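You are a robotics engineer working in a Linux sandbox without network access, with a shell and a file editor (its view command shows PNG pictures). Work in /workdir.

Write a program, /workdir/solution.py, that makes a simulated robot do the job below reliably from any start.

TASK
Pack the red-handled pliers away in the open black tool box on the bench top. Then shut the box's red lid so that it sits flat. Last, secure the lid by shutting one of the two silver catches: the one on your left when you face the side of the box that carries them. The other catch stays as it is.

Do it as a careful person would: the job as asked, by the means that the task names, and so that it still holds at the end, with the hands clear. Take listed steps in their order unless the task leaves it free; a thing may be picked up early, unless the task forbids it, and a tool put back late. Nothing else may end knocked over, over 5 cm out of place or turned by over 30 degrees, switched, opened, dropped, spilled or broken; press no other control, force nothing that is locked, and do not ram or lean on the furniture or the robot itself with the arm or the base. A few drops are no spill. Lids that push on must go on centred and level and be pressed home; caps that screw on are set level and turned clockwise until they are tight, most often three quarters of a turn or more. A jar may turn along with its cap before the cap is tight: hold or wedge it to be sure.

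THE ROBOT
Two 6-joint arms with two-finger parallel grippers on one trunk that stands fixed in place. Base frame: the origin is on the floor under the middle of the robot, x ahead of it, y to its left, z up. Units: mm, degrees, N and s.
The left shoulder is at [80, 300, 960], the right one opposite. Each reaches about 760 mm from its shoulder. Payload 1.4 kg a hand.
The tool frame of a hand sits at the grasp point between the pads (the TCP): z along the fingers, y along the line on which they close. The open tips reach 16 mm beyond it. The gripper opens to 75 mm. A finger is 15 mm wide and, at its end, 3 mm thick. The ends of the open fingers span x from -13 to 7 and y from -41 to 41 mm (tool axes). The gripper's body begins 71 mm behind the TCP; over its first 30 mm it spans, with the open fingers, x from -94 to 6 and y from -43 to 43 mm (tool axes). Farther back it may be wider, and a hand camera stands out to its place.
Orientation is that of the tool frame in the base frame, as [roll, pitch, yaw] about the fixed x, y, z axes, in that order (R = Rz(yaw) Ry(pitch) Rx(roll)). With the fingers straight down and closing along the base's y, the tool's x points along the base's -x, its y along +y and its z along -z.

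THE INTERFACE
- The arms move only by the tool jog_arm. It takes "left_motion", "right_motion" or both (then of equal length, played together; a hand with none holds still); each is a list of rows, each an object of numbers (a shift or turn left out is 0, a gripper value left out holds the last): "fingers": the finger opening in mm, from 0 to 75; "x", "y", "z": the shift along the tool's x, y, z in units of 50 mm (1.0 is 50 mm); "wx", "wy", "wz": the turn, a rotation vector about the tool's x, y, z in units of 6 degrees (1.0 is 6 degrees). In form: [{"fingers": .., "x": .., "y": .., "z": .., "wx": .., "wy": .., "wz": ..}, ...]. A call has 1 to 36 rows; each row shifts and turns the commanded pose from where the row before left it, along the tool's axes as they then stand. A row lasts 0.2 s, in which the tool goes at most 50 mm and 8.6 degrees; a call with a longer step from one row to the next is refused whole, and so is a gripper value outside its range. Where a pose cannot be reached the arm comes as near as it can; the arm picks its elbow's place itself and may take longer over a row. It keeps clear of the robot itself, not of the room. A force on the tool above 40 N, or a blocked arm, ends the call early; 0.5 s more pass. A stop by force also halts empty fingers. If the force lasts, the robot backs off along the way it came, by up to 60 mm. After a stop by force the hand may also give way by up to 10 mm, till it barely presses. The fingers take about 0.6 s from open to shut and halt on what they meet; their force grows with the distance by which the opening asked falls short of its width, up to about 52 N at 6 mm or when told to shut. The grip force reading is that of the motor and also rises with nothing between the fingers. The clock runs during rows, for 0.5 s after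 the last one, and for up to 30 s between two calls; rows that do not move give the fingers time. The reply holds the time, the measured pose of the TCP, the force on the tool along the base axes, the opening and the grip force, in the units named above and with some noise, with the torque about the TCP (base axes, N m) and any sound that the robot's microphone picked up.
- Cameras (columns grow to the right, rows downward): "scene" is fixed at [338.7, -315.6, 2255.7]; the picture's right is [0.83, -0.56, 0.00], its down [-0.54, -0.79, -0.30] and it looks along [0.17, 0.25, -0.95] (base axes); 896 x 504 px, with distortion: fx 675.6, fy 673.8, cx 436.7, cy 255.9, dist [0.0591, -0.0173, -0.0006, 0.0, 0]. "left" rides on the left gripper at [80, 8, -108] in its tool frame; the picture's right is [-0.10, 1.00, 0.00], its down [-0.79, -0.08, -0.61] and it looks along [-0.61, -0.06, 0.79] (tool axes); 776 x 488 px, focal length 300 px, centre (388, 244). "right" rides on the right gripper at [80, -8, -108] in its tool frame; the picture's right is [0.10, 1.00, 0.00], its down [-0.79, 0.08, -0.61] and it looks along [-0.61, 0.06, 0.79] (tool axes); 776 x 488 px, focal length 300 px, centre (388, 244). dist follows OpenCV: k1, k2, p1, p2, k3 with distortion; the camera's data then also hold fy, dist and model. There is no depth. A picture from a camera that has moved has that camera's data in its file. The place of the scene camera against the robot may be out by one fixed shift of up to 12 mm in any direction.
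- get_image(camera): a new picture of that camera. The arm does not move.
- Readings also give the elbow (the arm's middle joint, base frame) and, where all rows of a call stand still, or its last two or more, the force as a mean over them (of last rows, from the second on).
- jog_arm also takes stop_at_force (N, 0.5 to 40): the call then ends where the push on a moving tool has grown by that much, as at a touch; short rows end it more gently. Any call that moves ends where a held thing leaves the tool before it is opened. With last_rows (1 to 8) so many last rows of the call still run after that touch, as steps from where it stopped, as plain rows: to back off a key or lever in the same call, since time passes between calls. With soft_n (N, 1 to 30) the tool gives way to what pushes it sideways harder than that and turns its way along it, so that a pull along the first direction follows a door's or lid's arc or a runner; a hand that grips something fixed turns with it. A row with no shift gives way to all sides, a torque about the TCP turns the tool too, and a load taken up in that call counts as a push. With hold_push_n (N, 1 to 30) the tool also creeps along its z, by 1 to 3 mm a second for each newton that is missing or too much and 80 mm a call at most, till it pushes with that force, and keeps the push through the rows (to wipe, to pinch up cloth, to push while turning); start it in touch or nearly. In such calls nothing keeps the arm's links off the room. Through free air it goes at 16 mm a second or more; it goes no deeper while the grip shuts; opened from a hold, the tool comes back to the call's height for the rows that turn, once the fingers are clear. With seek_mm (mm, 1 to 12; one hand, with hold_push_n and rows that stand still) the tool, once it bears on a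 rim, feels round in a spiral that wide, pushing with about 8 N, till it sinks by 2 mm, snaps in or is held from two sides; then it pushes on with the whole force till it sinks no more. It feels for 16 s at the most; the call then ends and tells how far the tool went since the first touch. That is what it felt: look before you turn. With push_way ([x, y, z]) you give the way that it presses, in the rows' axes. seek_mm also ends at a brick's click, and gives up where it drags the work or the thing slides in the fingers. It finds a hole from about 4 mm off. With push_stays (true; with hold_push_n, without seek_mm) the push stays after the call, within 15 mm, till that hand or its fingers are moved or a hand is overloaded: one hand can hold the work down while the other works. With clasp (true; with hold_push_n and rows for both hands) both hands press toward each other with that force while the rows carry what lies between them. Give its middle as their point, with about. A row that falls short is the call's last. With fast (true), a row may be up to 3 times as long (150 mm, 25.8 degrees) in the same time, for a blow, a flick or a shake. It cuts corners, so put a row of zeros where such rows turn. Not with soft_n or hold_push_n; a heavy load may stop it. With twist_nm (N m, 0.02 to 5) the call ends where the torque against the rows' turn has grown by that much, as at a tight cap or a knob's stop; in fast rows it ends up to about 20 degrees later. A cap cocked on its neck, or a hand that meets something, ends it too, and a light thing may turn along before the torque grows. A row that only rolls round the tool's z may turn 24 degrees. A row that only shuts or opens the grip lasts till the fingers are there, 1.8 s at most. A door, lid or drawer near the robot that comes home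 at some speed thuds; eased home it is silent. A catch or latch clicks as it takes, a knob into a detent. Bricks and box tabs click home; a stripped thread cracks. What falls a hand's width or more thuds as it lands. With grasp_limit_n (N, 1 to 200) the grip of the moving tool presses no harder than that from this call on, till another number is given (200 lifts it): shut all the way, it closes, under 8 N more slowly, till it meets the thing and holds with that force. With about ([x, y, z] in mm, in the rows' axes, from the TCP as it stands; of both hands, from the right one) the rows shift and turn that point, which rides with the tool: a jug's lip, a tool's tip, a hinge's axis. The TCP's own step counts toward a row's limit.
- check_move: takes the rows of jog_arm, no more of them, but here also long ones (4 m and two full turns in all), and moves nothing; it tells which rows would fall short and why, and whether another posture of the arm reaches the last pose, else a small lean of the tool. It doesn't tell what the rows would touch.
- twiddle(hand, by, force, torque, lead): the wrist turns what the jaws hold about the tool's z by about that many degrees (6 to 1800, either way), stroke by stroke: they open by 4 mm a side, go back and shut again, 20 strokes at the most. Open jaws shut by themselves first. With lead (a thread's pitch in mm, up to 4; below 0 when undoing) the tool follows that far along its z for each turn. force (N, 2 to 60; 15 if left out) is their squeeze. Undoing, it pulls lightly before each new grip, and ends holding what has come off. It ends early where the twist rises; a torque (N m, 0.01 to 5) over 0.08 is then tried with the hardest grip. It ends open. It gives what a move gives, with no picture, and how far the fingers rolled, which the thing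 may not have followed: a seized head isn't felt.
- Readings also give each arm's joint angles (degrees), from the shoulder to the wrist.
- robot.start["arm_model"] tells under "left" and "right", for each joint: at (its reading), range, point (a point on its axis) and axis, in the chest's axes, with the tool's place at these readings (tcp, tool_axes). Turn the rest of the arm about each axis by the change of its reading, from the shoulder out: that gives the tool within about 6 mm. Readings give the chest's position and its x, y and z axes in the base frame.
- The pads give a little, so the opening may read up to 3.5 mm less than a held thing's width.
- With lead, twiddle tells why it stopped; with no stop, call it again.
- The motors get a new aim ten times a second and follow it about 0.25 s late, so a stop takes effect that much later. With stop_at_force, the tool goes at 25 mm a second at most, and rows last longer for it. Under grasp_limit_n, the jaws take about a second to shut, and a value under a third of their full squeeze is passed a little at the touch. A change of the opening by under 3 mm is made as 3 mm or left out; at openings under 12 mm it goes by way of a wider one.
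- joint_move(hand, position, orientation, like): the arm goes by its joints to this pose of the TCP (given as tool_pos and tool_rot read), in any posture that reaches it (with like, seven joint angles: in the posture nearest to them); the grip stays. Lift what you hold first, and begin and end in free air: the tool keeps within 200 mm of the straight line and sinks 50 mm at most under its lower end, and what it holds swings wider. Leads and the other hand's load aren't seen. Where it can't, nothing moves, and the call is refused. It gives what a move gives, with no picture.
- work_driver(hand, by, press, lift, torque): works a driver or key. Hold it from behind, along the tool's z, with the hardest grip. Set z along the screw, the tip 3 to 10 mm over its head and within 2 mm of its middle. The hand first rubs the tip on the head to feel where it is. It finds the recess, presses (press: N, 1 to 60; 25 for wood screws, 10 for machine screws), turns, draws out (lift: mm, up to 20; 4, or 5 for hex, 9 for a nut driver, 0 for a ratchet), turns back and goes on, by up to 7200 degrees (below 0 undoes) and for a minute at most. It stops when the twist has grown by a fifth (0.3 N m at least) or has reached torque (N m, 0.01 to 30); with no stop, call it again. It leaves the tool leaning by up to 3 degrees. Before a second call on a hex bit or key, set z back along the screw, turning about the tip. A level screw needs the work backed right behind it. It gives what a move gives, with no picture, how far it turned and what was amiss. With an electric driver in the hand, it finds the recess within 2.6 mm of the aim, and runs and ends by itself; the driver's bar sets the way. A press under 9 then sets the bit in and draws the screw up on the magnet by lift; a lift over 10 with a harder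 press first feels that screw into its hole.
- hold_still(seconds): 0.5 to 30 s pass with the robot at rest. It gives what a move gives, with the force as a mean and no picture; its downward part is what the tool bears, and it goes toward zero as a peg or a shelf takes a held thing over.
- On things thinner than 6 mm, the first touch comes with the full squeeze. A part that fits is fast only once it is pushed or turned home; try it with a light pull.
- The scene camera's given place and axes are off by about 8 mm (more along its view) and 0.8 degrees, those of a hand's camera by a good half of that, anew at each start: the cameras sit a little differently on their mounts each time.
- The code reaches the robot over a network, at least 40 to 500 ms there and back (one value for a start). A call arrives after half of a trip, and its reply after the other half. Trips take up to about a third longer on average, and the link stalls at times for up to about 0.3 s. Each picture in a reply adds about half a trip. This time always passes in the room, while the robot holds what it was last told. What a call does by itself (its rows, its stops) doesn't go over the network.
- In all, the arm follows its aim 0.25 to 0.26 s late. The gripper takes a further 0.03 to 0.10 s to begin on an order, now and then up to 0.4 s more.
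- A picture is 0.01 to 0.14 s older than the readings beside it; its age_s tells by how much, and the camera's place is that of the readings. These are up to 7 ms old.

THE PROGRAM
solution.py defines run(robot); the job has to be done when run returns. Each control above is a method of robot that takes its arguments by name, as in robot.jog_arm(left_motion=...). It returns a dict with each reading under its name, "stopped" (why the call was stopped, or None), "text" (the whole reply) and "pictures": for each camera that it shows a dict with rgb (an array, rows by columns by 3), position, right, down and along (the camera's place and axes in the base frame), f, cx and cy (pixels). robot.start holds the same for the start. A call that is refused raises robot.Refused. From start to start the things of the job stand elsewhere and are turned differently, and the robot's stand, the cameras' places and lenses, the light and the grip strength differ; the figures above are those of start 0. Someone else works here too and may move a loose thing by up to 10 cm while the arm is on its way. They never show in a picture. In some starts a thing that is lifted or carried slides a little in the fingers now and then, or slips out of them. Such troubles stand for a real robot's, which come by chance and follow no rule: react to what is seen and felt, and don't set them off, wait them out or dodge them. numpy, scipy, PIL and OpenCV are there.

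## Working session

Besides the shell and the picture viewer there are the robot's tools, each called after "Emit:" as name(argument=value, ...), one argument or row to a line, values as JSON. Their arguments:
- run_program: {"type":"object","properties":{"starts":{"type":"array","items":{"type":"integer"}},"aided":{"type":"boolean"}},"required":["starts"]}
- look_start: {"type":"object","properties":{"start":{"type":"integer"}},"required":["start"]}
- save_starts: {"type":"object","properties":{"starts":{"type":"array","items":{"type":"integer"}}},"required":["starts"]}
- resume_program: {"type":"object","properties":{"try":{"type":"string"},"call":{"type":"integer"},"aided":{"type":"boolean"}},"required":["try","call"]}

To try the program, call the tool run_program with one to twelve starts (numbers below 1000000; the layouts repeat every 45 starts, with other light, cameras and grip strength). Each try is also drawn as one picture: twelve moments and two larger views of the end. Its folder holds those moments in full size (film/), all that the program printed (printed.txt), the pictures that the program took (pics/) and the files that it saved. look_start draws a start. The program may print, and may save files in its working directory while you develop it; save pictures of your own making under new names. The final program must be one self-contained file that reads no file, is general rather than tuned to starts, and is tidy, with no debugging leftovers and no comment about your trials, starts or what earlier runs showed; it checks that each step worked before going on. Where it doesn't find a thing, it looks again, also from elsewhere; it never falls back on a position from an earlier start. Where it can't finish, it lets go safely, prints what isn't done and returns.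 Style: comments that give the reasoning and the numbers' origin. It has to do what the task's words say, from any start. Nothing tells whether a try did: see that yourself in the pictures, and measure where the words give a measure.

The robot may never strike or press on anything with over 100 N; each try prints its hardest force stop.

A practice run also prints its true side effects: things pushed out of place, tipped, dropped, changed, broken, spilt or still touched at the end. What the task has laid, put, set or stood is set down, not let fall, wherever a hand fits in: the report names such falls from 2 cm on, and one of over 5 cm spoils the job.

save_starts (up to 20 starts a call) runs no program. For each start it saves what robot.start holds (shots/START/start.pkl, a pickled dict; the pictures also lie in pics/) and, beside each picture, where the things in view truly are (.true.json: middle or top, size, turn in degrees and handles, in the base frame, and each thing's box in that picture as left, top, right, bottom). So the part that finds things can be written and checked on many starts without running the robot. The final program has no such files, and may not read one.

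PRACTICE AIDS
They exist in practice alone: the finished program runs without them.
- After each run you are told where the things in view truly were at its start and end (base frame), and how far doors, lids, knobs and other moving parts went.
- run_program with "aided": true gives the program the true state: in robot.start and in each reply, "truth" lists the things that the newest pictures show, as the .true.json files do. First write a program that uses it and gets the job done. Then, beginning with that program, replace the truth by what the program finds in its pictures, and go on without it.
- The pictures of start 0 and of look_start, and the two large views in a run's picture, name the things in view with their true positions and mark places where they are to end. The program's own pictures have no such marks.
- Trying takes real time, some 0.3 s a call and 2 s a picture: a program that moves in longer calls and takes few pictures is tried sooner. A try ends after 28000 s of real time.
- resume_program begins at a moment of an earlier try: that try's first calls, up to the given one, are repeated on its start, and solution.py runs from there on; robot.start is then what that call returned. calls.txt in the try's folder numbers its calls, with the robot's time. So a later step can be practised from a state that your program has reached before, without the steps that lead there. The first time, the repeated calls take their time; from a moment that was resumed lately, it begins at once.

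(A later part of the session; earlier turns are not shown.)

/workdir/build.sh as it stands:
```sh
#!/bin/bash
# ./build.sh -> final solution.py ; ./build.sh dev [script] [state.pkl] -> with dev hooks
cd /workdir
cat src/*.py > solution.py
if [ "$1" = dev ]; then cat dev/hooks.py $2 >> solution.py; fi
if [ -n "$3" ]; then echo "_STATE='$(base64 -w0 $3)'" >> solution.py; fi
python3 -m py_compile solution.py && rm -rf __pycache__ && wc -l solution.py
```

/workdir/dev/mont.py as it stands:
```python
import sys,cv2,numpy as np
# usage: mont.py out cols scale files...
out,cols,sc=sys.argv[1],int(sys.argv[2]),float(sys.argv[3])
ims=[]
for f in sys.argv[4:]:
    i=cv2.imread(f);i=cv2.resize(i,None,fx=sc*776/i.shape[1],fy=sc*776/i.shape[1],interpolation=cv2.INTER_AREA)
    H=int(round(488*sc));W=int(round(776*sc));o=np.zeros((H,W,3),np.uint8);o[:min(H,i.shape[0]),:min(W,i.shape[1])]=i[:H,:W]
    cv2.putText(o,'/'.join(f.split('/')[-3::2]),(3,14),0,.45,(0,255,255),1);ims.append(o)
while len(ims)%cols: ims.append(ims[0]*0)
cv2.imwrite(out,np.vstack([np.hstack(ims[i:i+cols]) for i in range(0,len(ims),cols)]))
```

```bash
cd /workdir; cp -r src old/src_071; cat src/2_vision.py src/4_sight.py
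```

```text
# ---------------------------------------------------------------- pictures

DARK, RED, GREY = 0, 1, 2


def given_pose(picture):
    pose = shift(*picture['position'])
    axes = np.column_stack([picture['right'], picture['down'], picture['along']])
    pose[:3, :3] = Rotation.from_matrix(axes).as_matrix()
    return pose


class View:
    """A picture, with maps of its darkness, redness and greyness and of where the robot hides things."""

    def __init__(self, picture):
        self.given = given_pose(picture)
        self.pose = self.given
        self.focal = np.array([picture['f'], picture.get('fy', picture['f'])], float)
        self.centre = np.array([picture['cx'], picture['cy']], float)
        self.distortion = np.array(picture.get('dist', np.zeros(5)), float)
        self.rgb = cv2.GaussianBlur(np.asarray(picture['rgb'], np.float32), (0, 0), 0.7)
        red, green, blue = np.moveaxis(self.rgb, -1, 0)
        # The maps are ratios, so the exposure drops out. The wooden bench stays under
        # a redness of about 0.12; the lid and the handles lie near 0.4.
        redness = np.clip(((red - green) / (red + green + 15) - 0.12) / 0.3, 0, 1)
        self.maps = np.stack([-np.log(red + 15), redness, 2 * (blue - red) / (blue + red + 15)])
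        self.hidden = np.zeros(red.shape, np.uint8)

    def pixels(self, points):
        """Pixels of points that are given in the camera's frame."""
        k1, k2, p1, p2, k3 = self.distortion
        x, y = np.moveaxis(np.clip(points[..., :2] / np.maximum(points[..., 2:], 5), -3, 3), -1, 0)
        r2 = np.minimum(x * x + y * y, 2)
        gain = 1 + k1 * r2 + k2 * r2 ** 2 + k3 * r2 ** 3
        bent = [x * gain + 2 * p1 * x * y + p2 * (r2 + 2 * x * x), y * gain + 2 * p2 * x * y + p1 * (r2 + 2 * y * y)]
        return np.stack(bent, -1) * self.focal + self.centre

    def project(self, points):
        return self.pixels(carry(inverse(self.pose), points))

    def on_level(self, pixels, height):
        """Where the rays of these pixels meet a level plane."""
        matrix = np.array([[self.focal[0], 0, self.centre[0]], [0, self.focal[1], self.centre[1]], [0, 0, 1]])
        flat = cv2.undistortPoints(np.asarray(pixels, float).reshape(-1, 1, 2), matrix, self.distortion)[:, 0]
        rays = np.c_[flat, np.ones(len(flat))] @ self.pose[:3, :3].T
        return self.pose[:3, 3] + rays * (height - self.pose[2, 3]) / np.minimum(rays[:, 2:], -1e-3)

    def hide(self, points, margin):
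        """Mark the convex hull of these points, and so many pixels round it, as hidden."""
        local = carry(inverse(self.pose), points)
        local = local[local[:, 2] > 15]
        if len(local) > 2:
            hull = cv2.convexHull(self.pixels(local).astype(np.int32))
            cv2.fillConvexPoly(self.hidden, hull, 1)
            cv2.polylines(self.hidden, [hull], True, 1, 2 * margin)

    def hide_balls(self, centres, radii, margin):
        spokes = np.vstack([np.eye(3), -np.eye(3), 0.58 * corners((-1, -1, -1), (1, 1, 1))])
        self.hide((centres[:, None] + radii[:, None, None] * spokes).reshape(-1, 3), margin)

    def shows(self, pixels):
        rows, columns = self.hidden.shape
        inside = ((pixels > 3) & (pixels < (columns - 4, rows - 4))).all(-1)
        column, row = np.moveaxis(np.where(inside[..., None], pixels, 0).astype(int), -1, 0)
        return inside & (self.hidden[row, column] == 0)


def corners(low, high):
    return np.array([(x, y, z) for x in (low[0], high[0]) for y in (low[1], high[1]) for z in (low[2], high[2])], float)


def sample(maps, kind, pixels):
    where = [np.broadcast_to(kind, pixels.shape[:-1]), pixels[..., 1], pixels[..., 0]]
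    return ndimage.map_coordinates(maps, where, order=1, mode='nearest')


def behind(eye, points, frame, low, high):
    """Which points a block hides from the eye."""
    eye, points = carry(inverse(frame), eye[None]), carry(inverse(frame), points)
    ray = points - eye + 1e-9
    a, b = (np.array(low) - eye) / ray, (np.array(high) - eye) / ray
    return np.maximum(np.minimum(a, b).max(-1), 0) < np.minimum(np.maximum(a, b).min(-1), 1)


def shell_edges(bottom, top, wider=0.0):
    """Points on the edges of the box's rounded 400 x 208 shell: (place, direction, two face normals)."""
    radius, up = 14, np.array([0, 0, 1.0])
    angles = np.radians(np.concatenate([90 * k + np.linspace(0, 90, 5) for k in range(4)]))
    ring = np.repeat([(1, 1, 0), (-1, 1, 0), (-1, -1, 0), (1, -1, 0)], 5, 0) * (199 - radius, 103.5 + wider - radius, 0)
    ring = ring + radius * np.c_[np.cos(angles), np.sin(angles), 0 * angles] + (0, wider, 0)
    sides = unit(np.cross(np.roll(ring, -1, 0) - ring, up))
    edges = []
    for i, (a, b) in enumerate(zip(ring, np.roll(ring, -1, 0))):
        for start, end, face in ((a + bottom * up, b + bottom * up, -up), (a + top * up, b + top * up, up),
                                 (a + bottom * up, a + top * up, sides[i - 1])):
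            count = int(round(length(end - start) / 10))
            edges += [(start + (end - start) * (k + 0.5) / count, unit(end - start), sides[i], face)
                      for k in range(count)]
    return np.array(edges)


BODY_EDGES, LID_EDGES = shell_edges(1.3, RIM - 0.8), shell_edges(RIM, LID_TOP - 0.3, 1.2)
# The keepers and a lip break the lid's free edge, so that stretch is left out.
LID_EDGES = LID_EDGES[(np.abs(LID_EDGES[:, 0] - (0, -104, RIM)) > (140, 2, 2)).any(1)]


def box_outline(eye, lid_angle):
    """The outlines of the dark body and the red lid, as seen from a point of the box's frame.

    An outline is (points, unit vectors that lead out of it, the map in which it shows)."""
    body = (np.eye(4), (-198, -102, 2), (198, 102, RIM - 2))
    lid = (lid_frame(lid_angle), (-198, -102, RIM + 2), (198, 102, LID_TOP - 2))
    parts = []
    for edges, frame, screen, kind in ((BODY_EDGES, body[0], lid, DARK), (LID_EDGES, lid[0], body, RED)):
        points = carry(frame, edges[:, 0])
        along, face_a, face_b = np.moveaxis(edges[:, 1:] @ frame[:3, :3].T, 1, 0)
        sight = eye - points
        keep = ((face_a * sight).sum(1) * (face_b * sight).sum(1) < 0) & ~behind(eye, points, *screen)
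        keep &= length(points[:, 1:] - HINGE) > 14      # there the two parts run into each other
        if kind == DARK:        # against the lid the body is no darker in every light
            keep &= ~behind(eye, eye + 3 * (points - eye), *screen)
        out = unit(np.cross(along, sight))
        out *= np.sign((out * (face_a + face_b)).sum(1))[:, None]
        parts.append((points[keep], out[keep], np.full(keep.sum(), kind)))
    return [np.concatenate(column) for column in zip(*parts)]


def pliers_outline(eye):
    """The outline of the pliers' two red handles and grey head, as seen from a point of their frame."""
    x = np.linspace(-80, 10, 16)
    y, radius = np.interp(x, [-80, -45, -10, 10], [20.3, 20.7, 18.3, 14.7]), np.interp(x, [-80, 0, 10], [6.3, 7, 7.7])
    points, outs = [], []
    for side in (-1, 1):
        axis = np.c_[x, side * y, 0 * x]
        sight = unit(eye - axis)
        across = unit(np.cross(np.gradient(axis, axis=0), sight))
        lengthwise = np.cross(sight, across)
        for k, out in [(slice(None), across), (slice(None), -across),
                       ([0] * 3, unit(-lengthwise[0] + np.outer([-0.5, 0, 0.5], across[0]))),
                       ([-1] * 3, 0.7 * unit(lengthwise[-1] + np.outer([-0.5, 0, 0.5], across[-1])))]:
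            points.append(axis[k] + out * radius[k, None])
            outs.append(unit(out))
    kinds = np.r_[np.full(sum(map(len, points)), RED), np.full(16, GREY)]
    x = np.linspace(50, 82, 8)
    for side in (-1, 1):                # the jaws' flanks mirror the bench, so only their face shows grey
        points.append(np.c_[x, side * np.interp(x, [68, 86], [12, 6]), np.full(8, 5.5 * np.sign(eye[2]))])
        outs.append(np.tile((0, side, 0), (8, 1)))
    return np.vstack(points), np.vstack(outs), kinds


def fingers_outline(opening):
    """The outline of the fingers as their own camera sees it, in the tool's frame."""
    profile = np.array([(-46.2, 0, -45), (-15.6, 0, 3.7), (-3.9, 0, 16), (6, 0, 16),
                        (6, 3, 16), (6, 7.2, -9.9), (6.3, 21.6, -45)])
    pieces = [(a + (b - a) * (k + 0.5) / count, b - a)
              for a, b, count in zip(profile, profile[1:], (10, 4, 3, 3, 8, 8)) for k in range(count)]

    def outline(eye):
        points, outs = [], []
        for side in (-1, 1):
            place, along = np.moveaxis((np.array(pieces) + [(0, opening / 2, 0), (0, 0, 0)]) * (1, side, 1), 1, 0)
            points.append(place)
            outs.append(side * unit(np.cross(eye - place, along)))
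        return np.vstack(points), np.vstack(outs), np.full(2 * len(pieces), DARK)

    return outline


class Match:
    """An outline fitted to a picture.

    place(d) gives the thing's pose in the camera's frame for so many parameters d, each
    expected to be 0 give or take 1; bend(d, points) gives its shape. The result is d, what the edges
    alone tell about it (information), and how many of the outline's visible points found an edge."""

    def __init__(self, view, outline, place, bend, count, width, screens):
        self.view, self.outline, self.place, self.bend, self.screens = view, outline, place, bend, screens
        self.d = np.zeros(count)
        self.information, self.found, self.share, self.seen = np.zeros((count, count)), 0, 0.0, 0
        if self.search(width):
            self.refine()

    @property
    def quality(self):
        return self.found * self.share

    def visible(self):
        pose = self.place(self.d)
        points, out, kind = self.outline(inverse(pose)[:3, 3])
        local = carry(pose, self.bend(self.d, points))
        keep = (local[:, 2] > 30) & self.view.shows(self.view.pixels(local))
        for block in self.screens:
            keep &= ~behind(self.view.pose[:3, 3], carry(self.view.pose, local), *block)
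        return points[keep], out[keep], kind[keep]

    def search(self, width):
        """Coarse: the most contrast between so many mm inside the outline and as far outside."""
        points, out, kind = self.visible()
        if len(points) < 12:
            return False
        scale = self.view.focal[0] / np.median(carry(self.place(self.d), points)[:, 2])

        def best(width, centre, extent):
            maps = np.stack([cv2.GaussianBlur(m, (0, 0), np.clip(0.6 * width * scale, 1, 9)) for m in self.view.maps])

            def contrast(d):
                poses, bent = self.place(d), self.bend(d, points)
                inner, outer = (self.view.pixels(carry(poses, bent + s * width * out)) for s in (-1, 1))
                step = np.clip(sample(maps, kind, inner) - sample(maps, kind, outer), -0.3, 0.6)
                return (step * np.where(kind == RED, 1.5, 1)).sum(-1) - 0.3 * (d * d).sum(-1)

            return maximise(contrast, centre - extent, centre + extent, 200, 8)

        # A wide band finds the outline from farther off, but other things can mislead it.
        tries = best(width, self.d, 2.5), best(width, best(2.5 * width, self.d, 3)[0], 0.8)
        self.d = max(tries, key=lambda found: found[1])[0]
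        return True

    def refine(self):
        """Fine: robust least squares on the strongest edge across each point of the outline."""
        for span in (9, 6, 4, 3, 3, 2):
            points, out, kind = self.visible()
            if len(points) < 12:
                return

            def at(d, aside=0):
                return self.view.pixels(carry(self.place(d), self.bend(d, points) + aside))

            pixels = at(self.d)
            normal = unit(at(self.d, out) - pixels)
            offset, strength = self.edges(pixels, normal, kind, span)
            slope = slopes(lambda d: (at(d) * normal).sum(-1), self.d, 0.01)
            step = 0 * self.d
            for _ in range(6):      # neighbouring points err alike, so each counts as 2 pixels uncertain
                weight = (strength > 0.15) / (1 + ((offset - slope @ step) * 3 / span) ** 2) ** 2 / 4
                self.information = slope.T @ (slope * weight[:, None])
                step = np.linalg.solve(self.information + np.eye(len(step)), slope.T @ (weight * offset) - self.d)
            self.d = self.d + step
        hits = (strength > 0.15) & (np.abs(offset) < 1.6)
        self.found, self.seen, self.share = hits.sum(), len(hits), hits.mean()

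    def edges(self, pixels, normal, kind, span):
        offsets = np.arange(-span - 1, span + 1.1, 0.5)
        values = sample(self.view.maps, kind[:, None], pixels[:, None] + offsets[:, None] * normal[:, None])
        drop, offsets = values[:, :-4] - values[:, 4:], offsets[2:-2]
        i = np.clip((drop * (1 - 0.4 * (offsets / span) ** 2)).argmax(1), 1, len(offsets) - 2)
        a, b, c = (drop[np.arange(len(i)), i + k] for k in (-1, 0, 1))
        return offsets[i] + 0.5 * np.clip((c - a) / (2 * np.maximum(2 * b - a - c, 1e-6)), -1, 1), b


def red_patches(view):
    """The pixels of each visible red patch, the largest first."""
    red = (view.maps[RED] > 0.5) & (view.hidden == 0)
    _, labels, stats, _ = cv2.connectedComponentsWithStats(red.astype(np.uint8))
    order = 1 + np.argsort(-stats[1:, cv2.CC_STAT_AREA])
    return [np.argwhere(labels == k)[:, ::-1] for k in order[:12] if stats[k, cv2.CC_STAT_AREA] >= 25]


# ---------------------------------------------------------------- finding the things

CELL = 4.0      # of a map of the bench within the right arm's reach, at the height of flat things
CELLS = np.array([[(x, y, BENCH + 6) for y in np.arange(-760, 200, CELL)] for x in np.arange(420, 920, CELL)])


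def first_of_the_best(tries):
    """Of (match, belief) pairs that fit about equally well, the earliest, which assumes the least change."""
    most = max(match.found for match, _ in tries)
    return next(pair for pair in tries if pair[0].found >= 0.92 * most)


class Sight(Rig):
    """Keeps track of the box, the pliers and what lies about them."""

    def __init__(self, robot):
        super().__init__(robot)
        self.lid, self.box_known = LID_OPEN, False
        self.spread, self.pliers_known = 0.0, False
        self.clutter = np.zeros(CELLS.shape[:2], bool)

    @property
    def box(self):
        return box_pose(self.belief.x)

    @property
    def pliers(self):
        return lying(self.belief.x[PLIERS], BENCH + PLIERS_HEIGHT)

    def box_blocks(self, wall=4):
        return (body_blocks(self.box, wall) + lid_block(self.box, self.lid) + lid_fittings(self.box, self.lid)
                + catch_block(self.box, LEFT_CATCH) + catch_block(self.box, RIGHT_CATCH))

    def look(self, camera):
        """Take a picture, and bring the belief up to date by the box's outline in it."""
        view = self.picture(camera)
        tries = [self.match_box(view, self.belief)] if self.box_known else []
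        if not tries or (tries[0][0].seen > 60 and tries[0][0].share < 0.55):
            # Not where it was, or not seen yet. A place elsewhere has to fit clearly better.
            tries += [self.match_box(view, self.belief.reset(BOX, place, (25, 25, 7)))
                      for place in self.box_guesses(view)]
        scores = [match.found * (1.3 if self.box_known and i == 0 else 1) for i, (match, _) in enumerate(tries)]
        view.has_box = False
        if tries:
            match, belief = tries[int(np.argmax(scores))]
            if match.found >= 25 and match.share >= 0.5:
                self.belief, self.box_known, view.has_box = belief, True, True
                view.pose = view.pose_for(belief.x)
        return view

    def box_stayed(self, hand):
        """A last look before the hand closes in. It refines the box's place; False if someone has moved the box."""
        ends = [(-200, 0, 0), (200, 0, 0)]
        before = carry(self.box, ends)
        if not self.look(hand).has_box:
            self.look('scene')
        return length(carry(self.box, ends) - before).max() < 20

    def match_box(self, view, belief, lid=None):
        return belief.observe(view, lambda eye: box_outline(eye, self.lid if lid is None else lid),
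                              lambda x: inverse(view.pose_for(x)) @ box_pose(x), (1.0, 0.2), 5)

    def fit_lid(self, camera):
        """Take a picture, and settle which of these angles the lid stands at: shut, ajar or open."""
        view = self.picture(camera)
        tries = [self.match_box(view, self.belief, lid) + (lid,) for lid in (0, 6, 12, LID_OPEN)]
        match, belief, lid = max(tries, key=lambda t: t[0].quality)
        if match.found < 40 or match.share < 0.55:
            return False
        self.belief, self.lid = belief, lid
        return True

    def box_guesses(self, view):
        """Places to try, from the large red patches: one of them is the lid."""
        lid_middle = carry(lid_frame(self.lid), [(0, 0, RIM + 35)])[0]
        for patch in red_patches(view)[:2]:
            x, y, _ = np.median(view.on_level(patch, BENCH + lid_middle[2]), 0)
            if len(patch) > 1500 and 400 < x < 1000 and abs(y) < 560:
                for yaw in range(-54, 55, 18):
                    yield (*((x, y) - carry(turn('z', yaw), [lid_middle])[0, :2]), yaw)

    def match_pliers(self, view, belief, pose, slack, spread):
        """As Belief.observe, for pliers at pose(x) that stand open by about so much; the match tells by how much."""
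        match, belief = belief.observe(view, pliers_outline, lambda x: inverse(view.pose_for(x)) @ pose(x), slack, 3,
                                       self.box_blocks(), lambda d, points: spread_out(points, spread + 5 * d[..., 6]))
        match.spread = max(0.0, spread + 5 * match.d[6])
        match.good = match.found >= 35 and match.share > 0.62
        return match, belief

    def pliers_guesses(self, view, height, inside):
        """Places and spreads to try, from each red patch that may be a handle."""
        lid = (self.box @ lid_frame(self.lid), (-212, -125, RIM - 12), (212, 116, LID_TOP + 12))
        for patch in red_patches(view):
            spots = view.on_level(patch, height)
            spots = spots[~behind(view.pose[:3, 3], spots, *lid)]
            if len(spots) < 0.7 * len(patch):
                continue
            x, y, _ = middle = (np.percentile(spots, 5, 0) + np.percentile(spots, 95, 0)) / 2
            in_box = block_distance(middle[None], *solid_box(self.box)[0])[0] < 0
            if in_box == inside and 440 < x < 950 and -750 < y < 450:
                # Its long axis gives that handle's direction, but not its sign, nor which handle it is.
                axis = np.linalg.eigh(np.cov(spots[:, :2].T))[1][:, 1]
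                guesses = []
                for flip, side, spread in itertools.product((0, 180), (-1, 1), (0, 24)):
                    yaw = np.degrees(np.arctan2(axis[1], axis[0])) + flip + side * (spread / 2 + 3)
                    handle = spread_out(np.array([(-35, 19 * side, 0)]), spread)
                    guesses.append(((*carry(lying((x, y, yaw), 0), -handle)[0, :2], yaw), spread))
                yield guesses

    def find_pliers(self, view, inside=False):
        """Search a view for the pliers, lying on the bench or else inside the box."""
        height = BENCH + PLIERS_HEIGHT + inside * BOX_FLOOR

        def attempt(belief, spread):
            return self.match_pliers(view, belief, lambda x: lying(x[PLIERS], height), (1.0, 0.5), spread)

        tries = []
        if self.pliers_known and not inside:
            tries.append(attempt(self.belief.loosen(PLIERS, (4, 4, 2)), self.spread))
            match = tries[0][0]     # where they are expected, less will do: from close by only part of them shows
            match.good = match.found >= 25 and match.share > 0.5
        for guesses in itertools.islice(self.pliers_guesses(view, height, inside), 4):
            if any(match.good and match.share > 0.8 for match, _ in tries):
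                break
            tries += [attempt(self.belief.reset(PLIERS, place, (12, 12, 6)), spread) for place, spread in guesses]
        tries = [(match, belief) for match, belief in tries if match.good]
        if tries:
            match, self.belief = first_of_the_best(tries)
            self.spread, self.pliers_known = match.spread, True
            view.pose = view.pose_for(self.belief.x)
            self.note_clutter(view)
        return bool(tries)

    def note_clutter(self, view):
        """Map the sharp edges on the bench: those of other things, and its own. Stains and shadows are softer."""
        light, square = np.log(view.rgb + 15), np.ones((5, 5), np.uint8)
        sharp = (cv2.dilate(light, square) - cv2.erode(light, square)).max(-1) > 0.24
        hidden = cv2.dilate(view.hidden, square, iterations=10) > 0
        eye, points = view.pose[:3, 3], CELLS.reshape(-1, 3)
        pixels = view.project(points)
        seen = view.shows(pixels) & (sample(hidden[None], 0, pixels.round()) == 0) & (unit(eye - points)[:, 2] > 0.6)
        for frame, low, high in self.box_blocks() + solid_box(self.box):
            seen &= ~behind(eye, points, frame, np.subtract(low, 15), np.add(high, 15))
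        self.clutter.flat[seen] = sample(sharp[None], 0, pixels[seen].round())
        self.clutter.flat[length(points[:, None] - pliers_balls(self.pliers, self.spread)[0]).min(1) < 22] = False

    def free_room(self, points):
        """How far these points are, over the bench, from anything on that map. Hollows under 80 mm count as full."""
        near = ndimage.distance_transform_edt(np.pad(~self.clutter, 1)) * CELL <= 40
        room = 40 - ndimage.distance_transform_edt(near) * CELL
        cells = 1 + np.moveaxis(points - CELLS[0, 0], -1, 0)[:2] / CELL
        return ndimage.map_coordinates(room, cells, order=1, mode='nearest')
```

```bash
cd /workdir; ./build.sh && awk 'length>120{print FILENAME": "FNR}' solution.py; python3 -m pyflakes solution.py 2>&1 | head; grep -n -i "trial\|start [0-9]\|earlier run\|debug\|truth\|open(\|imwrite\|pickle\|TODO" solution.py | head; cp solution.py old/final_072.py; ls runs | sed 's/.*_start//' | sort -n | uniq | tr '\n' ' '
```

```text
1877 solution.py
python3.13: No module named pyflakes
0 1 2 3 4 5 6 7 8 9 10 11 12 13 14 15 16 17 18 19 20 21 22 23 24 25 26 27 28 29 30 31 32 33 34 35 36 37 38 39 45 46 47 48 49 50 51 52 53 54 55 56 57 58 59 60 61 62 63 64 65 66 67 68 69 70 71 72 73 74 76 82 90 91 92 94 96 97 98 100 107 109 110 111 112 113 114 117 119 121 127 135 136 137 138 139 140 141 142 143 144 145 146 147 148 149 150 151 152 153 154 155 156 157 158 159 160 161 162 163 166 172 182 186 199 200 205 211 217 256 301 346 391 436 
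```

Emit:
run_program(
  starts=[40,41,42,43,44,1000,1004,1008,1012,1016,1020,1024],
)

```text
start 40: the program ran to its end; ended at 310 s after 114 calls; force stops 0; side effects: none; picture: runs/072_start40/film.png
truly, at the start (base frame, mm): pliers middle [704.0, -338.0, 868.0], turned 49.0 degrees; tool box top [699.0, -54.0, 863.0], turned 17.0 degrees; tool box lid middle [647.0, 114.0, 1078.0], turned to 105.0 degrees (shut 0.0, open 105.0); tool box left catch middle [634.0, -224.0, 939.0], turned to 90.0 degrees (shut 0.0, open 90.0); rubber mallet middle [600.0, 450.0, 889.0], turned -80.0 degrees; oily hose clamp middle [630.0, -476.0, 866.0], turned 0.0 degrees; tool box middle [699.0, -54.0, 921.0], turned 17.0 degrees; oily hose clamp middle [630.0, -606.0, 866.0], turned 0.0 degrees; steel angle bracket middle [810.0, 350.0, 885.0], turned -70.0 degrees
truly, at the end (base frame, mm): tool box lid middle [699.0, -58.0, 1026.0], turned to -0.0 degrees (shut 0.0, open 105.0); tool box left catch middle [626.0, -202.0, 986.0], turned to 0.0 degrees (shut 0.0, open 90.0); rubber mallet middle [600.0, 450.0, 889.0], turned -80.0 degrees; oily hose clamp middle [630.0, -476.0, 866.0], turned 0.0 degrees
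truly, parts that move: tool box lid turns from 0 (shut) to 105 (open) degrees: 105 at the start, -0 to 105 on the way, -0 at the end; tool box left catch turns from 0 (shut) to 90 (open) degrees: 90 at the start, -0 to 90 on the way, 0 at the end; tool box right catch turns from 0 (shut) to 90 (open) degrees: 90 at the start, 90 to 90 on the way, 90 at the end; ultrasonic bath timer knob turns from 0 (shut) to 270 (open) degrees: 0 at the start, 0 to 0 on the way, 0 at the end; ultrasonic bath power button slides from 0 (shut) to 2 (open) mm: -0 at the start, -0 to -0 on the way, -0 at the end

start 41: the program ran to its end; ended at 366 s after 135 calls; force stops 0; side effects: none; picture: runs/072_start41/film.png
truly, at the start (base frame, mm): pliers middle [607.0, -90.0, 868.0], turned 132.0 degrees; tool box top [680.0, 187.0, 863.0], turned 9.0 degrees; tool box lid middle [652.0, 360.0, 1078.0], turned to 105.0 degrees (shut 0.0, open 105.0); tool box left catch middle [592.0, 28.0, 939.0], turned to 90.0 degrees (shut 0.0, open 90.0); oily hose clamp middle [630.0, -376.0, 866.0], turned 0.0 degrees; oily hose clamp middle [630.0, -506.0, 866.0], turned 0.0 degrees; rubber mallet middle [600.0, 550.0, 889.0], turned -80.0 degrees; tool box middle [680.0, 187.0, 921.0], turned 9.0 degrees
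truly, at the end (base frame, mm): tool box lid middle [681.0, 181.0, 1026.0], turned to -0.0 degrees (shut 0.0, open 105.0); tool box left catch middle [590.0, 48.0, 986.0], turned to 0.0 degrees (shut 0.0, open 90.0); rubber mallet middle [600.0, 550.0, 889.0], turned -80.0 degrees; oily hose clamp middle [630.0, -376.0, 866.0], turned 0.0 degrees; oily hose clamp middle [630.0, -506.0, 866.0], turned 0.0 degrees; greasy bearing middle [550.0, -650.0, 866.0], turned 0.0 degrees; tool box middle [680.0, 185.0, 921.0], turned 10.0 degrees
truly, parts that move: tool box lid turns from 0 (shut) to 105 (open) degrees: 105 at the start, -0 to 105 on the way, -0 at the end; tool box left catch turns from 0 (shut) to 90 (open) degrees: 90 at the start, -0 to 90 on the way, 0 at the end; tool box right catch turns from 0 (shut) to 90 (open) degrees: 90 at the start, 90 to 90 on the way, 90 at the end; ultrasonic bath timer knob turns from 0 (shut) to 270 (open) degrees: 0 at the start, 0 to 0 on the way, 0 at the end; ultrasonic bath power button slides from 0 (shut) to 2 (open) mm: -0 at the start, -0 to -0 on the way, -0 at the end

start 42: the program ran to its end; ended at 286 s after 109 calls; force stops 0; side effects: none; picture: runs/072_start42/film.png
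truly, at the start (base frame, mm): pliers middle [615.0, -182.0, 868.0], turned 11.0 degrees; tool box top [695.0, 21.0, 863.0], turned -6.0 degrees; tool box lid middle [714.0, 195.0, 1078.0], turned to 105.0 degrees (shut 0.0, open 105.0); tool box left catch middle [568.0, -109.0, 939.0], turned to 90.0 degrees (shut 0.0, open 90.0); oily hose clamp middle [630.0, -326.0, 866.0], turned 0.0 degrees; oily hose clamp middle [630.0, -456.0, 866.0], turned 0.0 degrees; rubber mallet middle [600.0, 600.0, 889.0], turned -80.0 degrees; greasy bearing middle [550.0, -600.0, 866.0], turned 0.0 degrees; tool box middle [695.0, 21.0, 921.0], turned -6.0 degrees; steel angle bracket middle [810.0, 387.0, 885.0], turned -70.0 degrees; tool box right catch middle [791.0, -133.0, 939.0], turned to 90.0 degrees (shut 0.0, open 90.0)
truly, at the end (base frame, mm): tool box lid middle [693.0, 18.0, 1026.0], turned to -0.0 degrees (shut 0.0, open 105.0); tool box left catch middle [568.0, -85.0, 986.0], turned to 0.0 degrees (shut 0.0, open 90.0); oily hose clamp middle [630.0, -326.0, 866.0], turned 0.0 degrees; rubber mallet middle [600.0, 600.0, 889.0], turned -80.0 degrees; greasy bearing middle [550.0, -600.0, 866.0], turned 0.0 degrees; greasy bearing middle [550.0, -660.0, 866.0], turned 0.0 degrees
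truly, parts that move: tool box lid turns from 0 (shut) to 105 (open) degrees: 105 at the start, -0 to 105 on the way, -0 at the end; tool box left catch turns from 0 (shut) to 90 (open) degrees: 90 at the start, -0 to 90 on the way, 0 at the end; tool box right catch turns from 0 (shut) to 90 (open) degrees: 90 at the start, 90 to 90 on the way, 90 at the end; ultrasonic bath timer knob turns from 0 (shut) to 270 (open) degrees: 0 at the start, 0 to 0 on the way, 0 at the end

start 43: the program ran to its end; ended at 254 s after 94 calls; force stops 0; side effects: none; picture: runs/072_start43/film.png
truly, at the start (base frame, mm): pliers middle [655.0, -310.0, 868.0], turned -172.0 degrees; tool box top [689.0, -13.0, 863.0], turned 5.0 degrees; tool box lid middle [673.0, 162.0, 1078.0], turned to 105.0 degrees (shut 0.0, open 105.0); tool box left catch middle [590.0, -165.0, 939.0], turned to 90.0 degrees (shut 0.0, open 90.0); rubber mallet middle [600.0, 500.0, 889.0], turned -80.0 degrees; oily hose clamp middle [630.0, -426.0, 866.0], turned 0.0 degrees; oily hose clamp middle [630.0, -556.0, 866.0], turned 0.0 degrees; tool box middle [689.0, -13.0, 921.0], turned 5.0 degrees; steel angle bracket middle [810.0, 363.0, 885.0], turned -70.0 degrees; tool box right catch middle [813.0, -145.0, 939.0], turned to 90.0 degrees (shut 0.0, open 90.0)
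truly, at the end (base frame, mm): tool box lid middle [689.0, -17.0, 1026.0], turned to -0.0 degrees (shut 0.0, open 105.0); tool box left catch middle [588.0, -143.0, 986.0], turned to 0.0 degrees (shut 0.0, open 90.0); rubber mallet middle [600.0, 500.0, 889.0], turned -80.0 degrees; oily hose clamp middle [630.0, -426.0, 866.0], turned 0.0 degrees
truly, parts that move: tool box lid turns from 0 (shut) to 105 (open) degrees: 105 at the start, -0 to 105 on the way, -0 at the end; tool box left catch turns from 0 (shut) to 90 (open) degrees: 90 at the start, -0 to 90 on the way, 0 at the end; tool box right catch turns from 0 (shut) to 90 (open) degrees: 90 at the start, 90 to 90 on the way, 90 at the end; ultrasonic bath timer knob turns from 0 (shut) to 270 (open) degrees: 0 at the start, 0 to 0 on the way, 0 at the end; ultrasonic bath power button slides from 0 (shut) to 2 (open) mm: -0 at the start, -0 to -0 on the way, -0 at the end

start 44: the simulator could not run this start; take another

start 1000: the program ran to its end; ended at 337 s after 122 calls; force stops 0; side effects: none; picture: runs/072_start1000/film.png
truly, at the start (base frame, mm): pliers middle [708.0, -305.0, 868.0], turned -65.0 degrees; tool box top [710.0, 127.0, 863.0], turned 0.0 degrees; tool box lid middle [710.0, 302.0, 1078.0], turned to 105.0 degrees (shut 0.0, open 105.0); tool box left catch middle [598.0, -16.0, 939.0], turned to 90.0 degrees (shut 0.0, open 90.0); oily hose clamp middle [680.0, -476.0, 866.0], turned 0.0 degrees; rubber mallet middle [650.0, 450.0, 889.0], turned -80.0 degrees; oily hose clamp middle [680.0, -606.0, 866.0], turned 0.0 degrees; tool box middle [710.0, 127.0, 921.0], turned 0.0 degrees
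truly, at the end (base frame, mm): tool box lid middle [710.0, 123.0, 1026.0], turned to -0.0 degrees (shut 0.0, open 105.0); tool box left catch middle [598.0, 7.0, 986.0], turned to 0.0 degrees (shut 0.0, open 90.0); rubber mallet middle [650.0, 450.0, 889.0], turned -80.0 degrees
truly, parts that move: tool box lid turns from 0 (shut) to 105 (open) degrees: 105 at the start, -0 to 105 on the way, -0 at the end; tool box left catch turns from 0 (shut) to 90 (open) degrees: 90 at the start, -0 to 90 on the way, 0 at the end; tool box right catch turns from 0 (shut) to 90 (open) degrees: 90 at the start, 90 to 90 on the way, 90 at the end; ultrasonic bath timer knob turns from 0 (shut) to 270 (open) degrees: 0 at the start, 0 to 0 on the way, 0 at the end

start 1004: the program ran to its end; ended at 311 s after 118 calls; force stops 0; side effects: none; picture: runs/072_start1004/film.png
truly, at the start (base frame, mm): pliers middle [585.0, -245.0, 868.0], turned -61.0 degrees; tool box top [723.0, 64.0, 863.0], turned 2.0 degrees; tool box lid middle [717.0, 239.0, 1078.0], turned to 105.0 degrees (shut 0.0, open 105.0); tool box left catch middle [616.0, -82.0, 939.0], turned to 90.0 degrees (shut 0.0, open 90.0); rubber mallet middle [650.0, 500.0, 889.0], turned -80.0 degrees; oily hose clamp middle [680.0, -426.0, 866.0], turned 0.0 degrees; oily hose clamp middle [680.0, -556.0, 866.0], turned 0.0 degrees; tool box middle [723.0, 64.0, 921.0], turned 2.0 degrees
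truly, at the end (base frame, mm): tool box lid middle [723.0, 60.0, 1026.0], turned to -0.0 degrees (shut 0.0, open 105.0); tool box left catch middle [615.0, -60.0, 986.0], turned to 0.0 degrees (shut 0.0, open 90.0); rubber mallet middle [650.0, 500.0, 889.0], turned -80.0 degrees
truly, parts that move: tool box lid turns from 0 (shut) to 105 (open) degrees: 105 at the start, -0 to 105 on the way, -0 at the end; tool box left catch turns from 0 (shut) to 90 (open) degrees: 90 at the start, 0 to 90 on the way, 0 at the end; tool box right catch turns from 0 (shut) to 90 (open) degrees: 90 at the start, 90 to 90 on the way, 90 at the end

start 1008: the program ran to its end; ended at 491 s after 179 calls; force stops 0; side effects: none; picture: runs/072_start1008/film.png
truly, at the start (base frame, mm): pliers middle [685.0, -256.0, 868.0], turned -80.0 degrees; tool box top [681.0, 66.0, 863.0], turned -31.0 degrees; tool box lid middle [771.0, 217.0, 1078.0], turned to 105.0 degrees (shut 0.0, open 105.0); tool box left catch middle [512.0, 1.0, 939.0], turned to 90.0 degrees (shut 0.0, open 90.0); rubber mallet middle [650.0, 500.0, 889.0], turned -80.0 degrees; oily hose clamp middle [680.0, -426.0, 866.0], turned 0.0 degrees; tool box right catch middle [704.0, -114.0, 939.0], turned to 90.0 degrees (shut 0.0, open 90.0); tool box middle [681.0, 66.0, 921.0], turned -31.0 degrees; oily hose clamp middle [680.0, -556.0, 866.0], turned 0.0 degrees; greasy bearing middle [600.0, -700.0, 866.0], turned 0.0 degrees
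truly, at the end (base frame, mm): tool box lid middle [679.0, 62.0, 1026.0], turned to -0.0 degrees (shut 0.0, open 105.0); tool box left catch middle [524.0, 20.0, 986.0], turned to 0.0 degrees (shut 0.0, open 90.0); rubber mallet middle [650.0, 500.0, 889.0], turned -80.0 degrees; oily hose clamp middle [680.0, -426.0, 866.0], turned 0.0 degrees
truly, parts that move: tool box lid turns from 0 (shut) to 105 (open) degrees: 105 at the start, -0 to 105 on the way, -0 at the end; tool box left catch turns from 0 (shut) to 90 (open) degrees: 90 at the start, 0 to 90 on the way, 0 at the end; tool box right catch turns from 0 (shut) to 90 (open) degrees: 90 at the start, 90 to 90 on the way, 90 at the end; ultrasonic bath timer knob turns from 0 (shut) to 270 (open) degrees: 0 at the start, 0 to 0 on the way, 0 at the end; ultrasonic bath power button slides from 0 (shut) to 2 (open) mm: -0 at the start, -0 to -0 on the way, -0 at the end

start 1012: the program ran to its end; ended at 307 s after 116 calls; force stops 0; side effects: none; picture: runs/072_start1012/film.png
truly, at the start (base frame, mm): pliers middle [670.0, -185.0, 868.0], turned -127.0 degrees; tool box top [707.0, 194.0, 863.0], turned 18.0 degrees; tool box lid middle [654.0, 361.0, 1078.0], turned to 105.0 degrees (shut 0.0, open 105.0); tool box left catch middle [643.0, 24.0, 939.0], turned to 90.0 degrees (shut 0.0, open 90.0); oily hose clamp middle [680.0, -376.0, 866.0], turned 0.0 degrees; oily hose clamp middle [680.0, -506.0, 866.0], turned 0.0 degrees; rubber mallet middle [650.0, 550.0, 889.0], turned -80.0 degrees; greasy bearing middle [600.0, -650.0, 866.0], turned 0.0 degrees; tool box middle [707.0, 194.0, 921.0], turned 18.0 degrees
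truly, at the end (base frame, mm): tool box lid middle [708.0, 190.0, 1026.0], turned to -0.0 degrees (shut 0.0, open 105.0); tool box left catch middle [637.0, 45.0, 986.0], turned to 0.0 degrees (shut 0.0, open 90.0); rubber mallet middle [650.0, 550.0, 889.0], turned -80.0 degrees
truly, parts that move: tool box lid turns from 0 (shut) to 105 (open) degrees: 105 at the start, -0 to 105 on the way, -0 at the end; tool box left catch turns from 0 (shut) to 90 (open) degrees: 90 at the start, -0 to 90 on the way, 0 at the end; tool box right catch turns from 0 (shut) to 90 (open) degrees: 90 at the start, 90 to 90 on the way, 90 at the end

start 1016: the program ran to its end; ended at 445 s after 166 calls; force stops 0; side effects: none; picture: runs/072_start1016/film.png
truly, at the start (base frame, mm): pliers middle [640.0, -294.0, 868.0], turned 38.0 degrees; tool box top [682.0, 5.0, 863.0], turned -17.0 degrees; tool box lid middle [733.0, 173.0, 1078.0], turned to 105.0 degrees (shut 0.0, open 105.0); tool box left catch middle [533.0, -100.0, 939.0], turned to 90.0 degrees (shut 0.0, open 90.0); rubber mallet middle [650.0, 450.0, 889.0], turned -80.0 degrees; oily hose clamp middle [680.0, -476.0, 866.0], turned 0.0 degrees; tool box right catch middle [748.0, -164.0, 939.0], turned to 90.0 degrees (shut 0.0, open 90.0); tool box middle [682.0, 5.0, 921.0], turned -17.0 degrees; oily hose clamp middle [680.0, -606.0, 866.0], turned 0.0 degrees
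truly, at the end (base frame, mm): tool box lid middle [685.0, 4.0, 1026.0], turned to -0.0 degrees (shut 0.0, open 105.0); tool box left catch middle [546.0, -77.0, 986.0], turned to 0.0 degrees (shut 0.0, open 90.0); rubber mallet middle [650.0, 450.0, 889.0], turned -80.0 degrees
truly, parts that move: tool box lid turns from 0 (shut) to 105 (open) degrees: 105 at the start, -0 to 105 on the way, -0 at the end; tool box left catch turns from 0 (shut) to 90 (open) degrees: 90 at the start, -0 to 90 on the way, 0 at the end; tool box right catch turns from 0 (shut) to 90 (open) degrees: 90 at the start, 90 to 90 on the way, 90 at the end; ultrasonic bath timer knob turns from 0 (shut) to 270 (open) degrees: 0 at the start, 0 to 0 on the way, 0 at the end; ultrasonic bath power button slides from 0 (shut) to 2 (open) mm: -0 at the start, -0 to -0 on the way, -0 at the end

start 1020: the program ran to its end; ended at 315 s after 116 calls; force stops 0; side effects: none; picture: runs/072_start1020/film.png
truly, at the start (base frame, mm): pliers middle [561.0, -182.0, 868.0], turned -103.0 degrees; tool box top [714.0, 134.0, 863.0], turned -9.0 degrees; tool box lid middle [741.0, 307.0, 1078.0], turned to 105.0 degrees (shut 0.0, open 105.0); tool box left catch middle [581.0, 10.0, 939.0], turned to 90.0 degrees (shut 0.0, open 90.0); oily hose clamp middle [630.0, -426.0, 866.0], turned 0.0 degrees; rubber mallet middle [600.0, 500.0, 889.0], turned -80.0 degrees; oily hose clamp middle [630.0, -556.0, 866.0], turned 0.0 degrees; greasy bearing middle [550.0, -700.0, 866.0], turned 0.0 degrees; tool box middle [714.0, 134.0, 921.0], turned -9.0 degrees
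truly, at the end (base frame, mm): tool box lid middle [713.0, 130.0, 1026.0], turned to -0.0 degrees (shut 0.0, open 105.0); tool box left catch middle [585.0, 32.0, 986.0], turned to 0.0 degrees (shut 0.0, open 90.0); rubber mallet middle [600.0, 500.0, 889.0], turned -80.0 degrees; oily hose clamp middle [630.0, -426.0, 866.0], turned 0.0 degrees; oily hose clamp middle [630.0, -556.0, 866.0], turned 0.0 degrees
truly, parts that move: tool box lid turns from 0 (shut) to 105 (open) degrees: 105 at the start, -0 to 105 on the way, -0 at the end; tool box left catch turns from 0 (shut) to 90 (open) degrees: 90 at the start, -0 to 90 on the way, 0 at the end; tool box right catch turns from 0 (shut) to 90 (open) degrees: 90 at the start, 90 to 90 on the way, 90 at the end

start 1024: the program ran to its end; ended at 409 s after 144 calls; force stops 0; side effects: none; picture: runs/072_start1024/film.png
truly, at the start (base frame, mm): pliers middle [592.0, -121.0, 868.0], turned -94.0 degrees; tool box top [667.0, 192.0, 863.0], turned -6.0 degrees; tool box lid middle [684.0, 367.0, 1078.0], turned to 105.0 degrees (shut 0.0, open 105.0); tool box left catch middle [541.0, 61.0, 939.0], turned to 90.0 degrees (shut 0.0, open 90.0); oily hose clamp middle [630.0, -376.0, 866.0], turned 0.0 degrees; oily hose clamp middle [630.0, -506.0, 866.0], turned 0.0 degrees; rubber mallet middle [600.0, 550.0, 889.0], turned -80.0 degrees; tool box middle [667.0, 192.0, 921.0], turned -6.0 degrees; greasy bearing middle [550.0, -650.0, 866.0], turned 0.0 degrees; greasy bearing middle [550.0, -710.0, 866.0], turned 0.0 degrees
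truly, at the end (base frame, mm): tool box lid middle [667.0, 188.0, 1026.0], turned to -0.0 degrees (shut 0.0, open 105.0); tool box left catch middle [544.0, 84.0, 986.0], turned to 0.0 degrees (shut 0.0, open 90.0); rubber mallet middle [600.0, 550.0, 889.0], turned -80.0 degrees; oily hose clamp middle [630.0, -376.0, 866.0], turned 0.0 degrees; oily hose clamp middle [630.0, -506.0, 866.0], turned 0.0 degrees; tool box middle [667.0, 192.0, 921.0], turned -6.0 degrees; greasy bearing middle [550.0, -650.0, 866.0], turned 0.0 degrees
truly, parts that move: tool box lid turns from 0 (shut) to 105 (open) degrees: 105 at the start, -0 to 105 on the way, -0 at the end; tool box left catch turns from 0 (shut) to 90 (open) degrees: 90 at the start, -0 to 90 on the way, 0 at the end; tool box right catch turns from 0 (shut) to 90 (open) degrees: 90 at the start, 90 to 90 on the way, 90 at the end; ultrasonic bath timer knob turns from 0 (shut) to 270 (open) degrees: 0 at the start, 0 to 0 on the way, 0 at the end
```

```bash
cd /workdir; for r in runs/072_*; do echo "== $r: $(cat $r/printed.txt 2>/dev/null | head -3)"; ls $r/pics | grep png | tr '\n' ' ' | sed 's/.png//g'; echo; done; head -30 runs/072_start40/calls.txt; ls runs/072_start40 runs/072_start40/film
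```

```text
== runs/072_start1000: 
000_left 000_right 000_scene 001_scene 005_scene 010_left 013_left 016_left 022_right 024_right 027_right 030_scene 033_right 046_right 050_right 067_right 068_left 071_left 085_left 086_left 103_left 105_left 106_left 110_left 124_left 125_left 129_left 135_right 
== runs/072_start1004: 
000_left 000_right 000_scene 001_scene 005_scene 010_left 013_left 016_left 022_right 025_right 027_right 030_scene 033_right 037_right 040_right 044_right 056_right 057_left 061_left 074_left 075_left 092_left 095_left 096_left 099_left 118_left 119_left 123_left 129_right 
== runs/072_start1008: 
000_left 000_right 000_scene 001_scene 005_scene 010_left 013_left 016_left 019_left 022_left 024_left 029_right 032_right 034_right 037_right 039_right 042_right 045_scene 048_right 060_right 064_right 078_right 080_scene 082_right 094_right 105_right 116_right 120_right 136_right 137_left 139_left 153_left 154_left 170_left 172_left 173_left 176_left 188_left 189_left 192_left 199_right 
== runs/072_start1012: 
000_left 000_right 000_scene 001_scene 005_scene 010_left 013_left 016_left 022_right 025_right 028_right 031_scene 034_right 038_right 056_right 057_left 060_left 076_left 077_left 095_left 098_left 099_left 102_left 116_left 117_left 120_left 126_right 
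== runs/072_start1016: 
000_left 000_right 000_scene 001_scene 005_scene 010_left 012_left 015_left 020_right 023_right 026_right 029_scene 032_right 036_right 039_right 043_right 061_right 063_right 066_scene 068_right 071_scene 073_right 086_right 089_right 104_right 107_right 119_right 120_left 123_left 137_left 138_left 155_left 157_left 158_left 161_left 174_left 175_left 178_left 184_right 
== runs/072_start1020: 
000_left 000_right 000_scene 001_scene 005_scene 010_left 013_left 016_left 022_right 025_right 027_right 030_right 032_right 036_right 039_scene 041_right 046_right 059_right 060_left 063_left 077_left 078_left 097_left 100_left 101_left 104_left 117_left 118_left 122_left 128_right 
== runs/072_start1024: 
000_left 000_right 000_scene 001_scene 005_scene 010_left 012_left 015_left 021_right 024_right 027_right 030_scene 033_right 037_right 040_right 054_right 058_right 068_right 072_right 090_right 091_left 093_left 106_left 107_left 108_scene 124_left 127_left 129_left 130_left 134_left 150_left 151_left 154_left 160_right 
== runs/072_start40: 
000_left 000_right 000_scene 001_scene 005_scene 010_left 013_left 016_left 021_right 024_right 027_right 030_scene 033_right 049_right 053_right 064_right 065_right 084_right 088_left 089_left 092_left 108_left 109_left 113_left 118_right 
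== runs/072_start41: 
000_left 000_right 000_scene 001_scene 005_scene 010_left 013_left 016_left 022_right 025_right 028_right 031_scene 034_right 052_right 056_right 069_right 070_left 073_left 087_left 088_left 106_left 109_left 110_left 113_left 131_left 132_left 135_left 143_right 
== runs/072_start42: 
000_left 000_right 000_scene 001_scene 005_scene 010_left 012_left 015_left 021_right 023_right 026_right 029_scene 032_right 046_right 050_right 060_right 061_right 062_scene 081_right 085_left 086_left 090_left 105_left 106_left 109_left 116_right 
== runs/072_start43: 
000_left 000_right 000_scene 001_scene 005_scene 010_left 013_left 015_left 021_right 024_right 027_right 030_scene 033_right 037_right 048_right 049_right 059_right 064_left 065_left 069_left 084_left 085_left 089_left 096_right 
1 0.1 s get_image
2 5.0 s jog_arm
3 7.0 s jog_arm
4 7.2 s get_image
5 9.6 s jog_arm
6 11.5 s jog_arm
7 16.8 s jog_arm
8 16.9 s get_image
9 25.9 s jog_arm
10 26.0 s get_image
11 31.8 s jog_arm
12 31.9 s get_image
13 38.0 s jog_arm
14 39.9 s jog_arm
15 42.8 s jog_arm
16 42.9 s get_image
17 46.0 s jog_arm
18 46.1 s get_image
19 52.6 s jog_arm
20 52.7 s get_image
21 69.8 s jog_arm
22 69.9 s get_image
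23 76.9 s jog_arm
24 77.0 s get_image
25 81.8 s jog_arm
26 87.5 s jog_arm
27 89.1 s jog_arm
28 90.8 s jog_arm
29 92.2 s jog_arm
30 94.9 s jog_arm
runs/072_start40:
calls.txt
film
film.png
pics
printed.txt
solution.py

runs/072_start40/film:
00_0s.png
01_7s.png
02_32s.png
03_53s.png
04_77s.png
05_102s.png
06_124s.png
07_155s.png
08_189s.png
09_230s.png
10_275s.png
11_310s.png
```

```bash
cd /workdir; cat > inbox.sh <<'EOF'
#!/bin/bash
# inbox.sh 072 : montage of the picture that shows the pliers in the box, and of the last film frames
cd /workdir
f=""; g=""
for r in runs/$1_*; do [ -d $r/pics ] || continue; f="$f $(ls $r/pics/*.png | tail -${2:-8} | head -1)"; g="$g $(ls $r/film/*.png | tail -1)"; done
echo $f | tr ' ' '\n'
python3 dev/mont.py pics/inbox_$1.png 4 0.6 $f
python3 dev/mont.py pics/ends_$1.png 4 0.55 $g
EOF
chmod +x inbox.sh; ./inbox.sh 072
```

```text
runs/072_start1000/pics/103_left.png
runs/072_start1004/pics/092_left.png
runs/072_start1008/pics/170_left.png
runs/072_start1012/pics/095_left.png
runs/072_start1016/pics/155_left.png
runs/072_start1020/pics/097_left.png
runs/072_start1024/pics/127_left.png
runs/072_start40/pics/084_right.png
runs/072_start41/pics/106_left.png
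runs/072_start42/pics/081_right.png
runs/072_start43/pics/059_right.png
```

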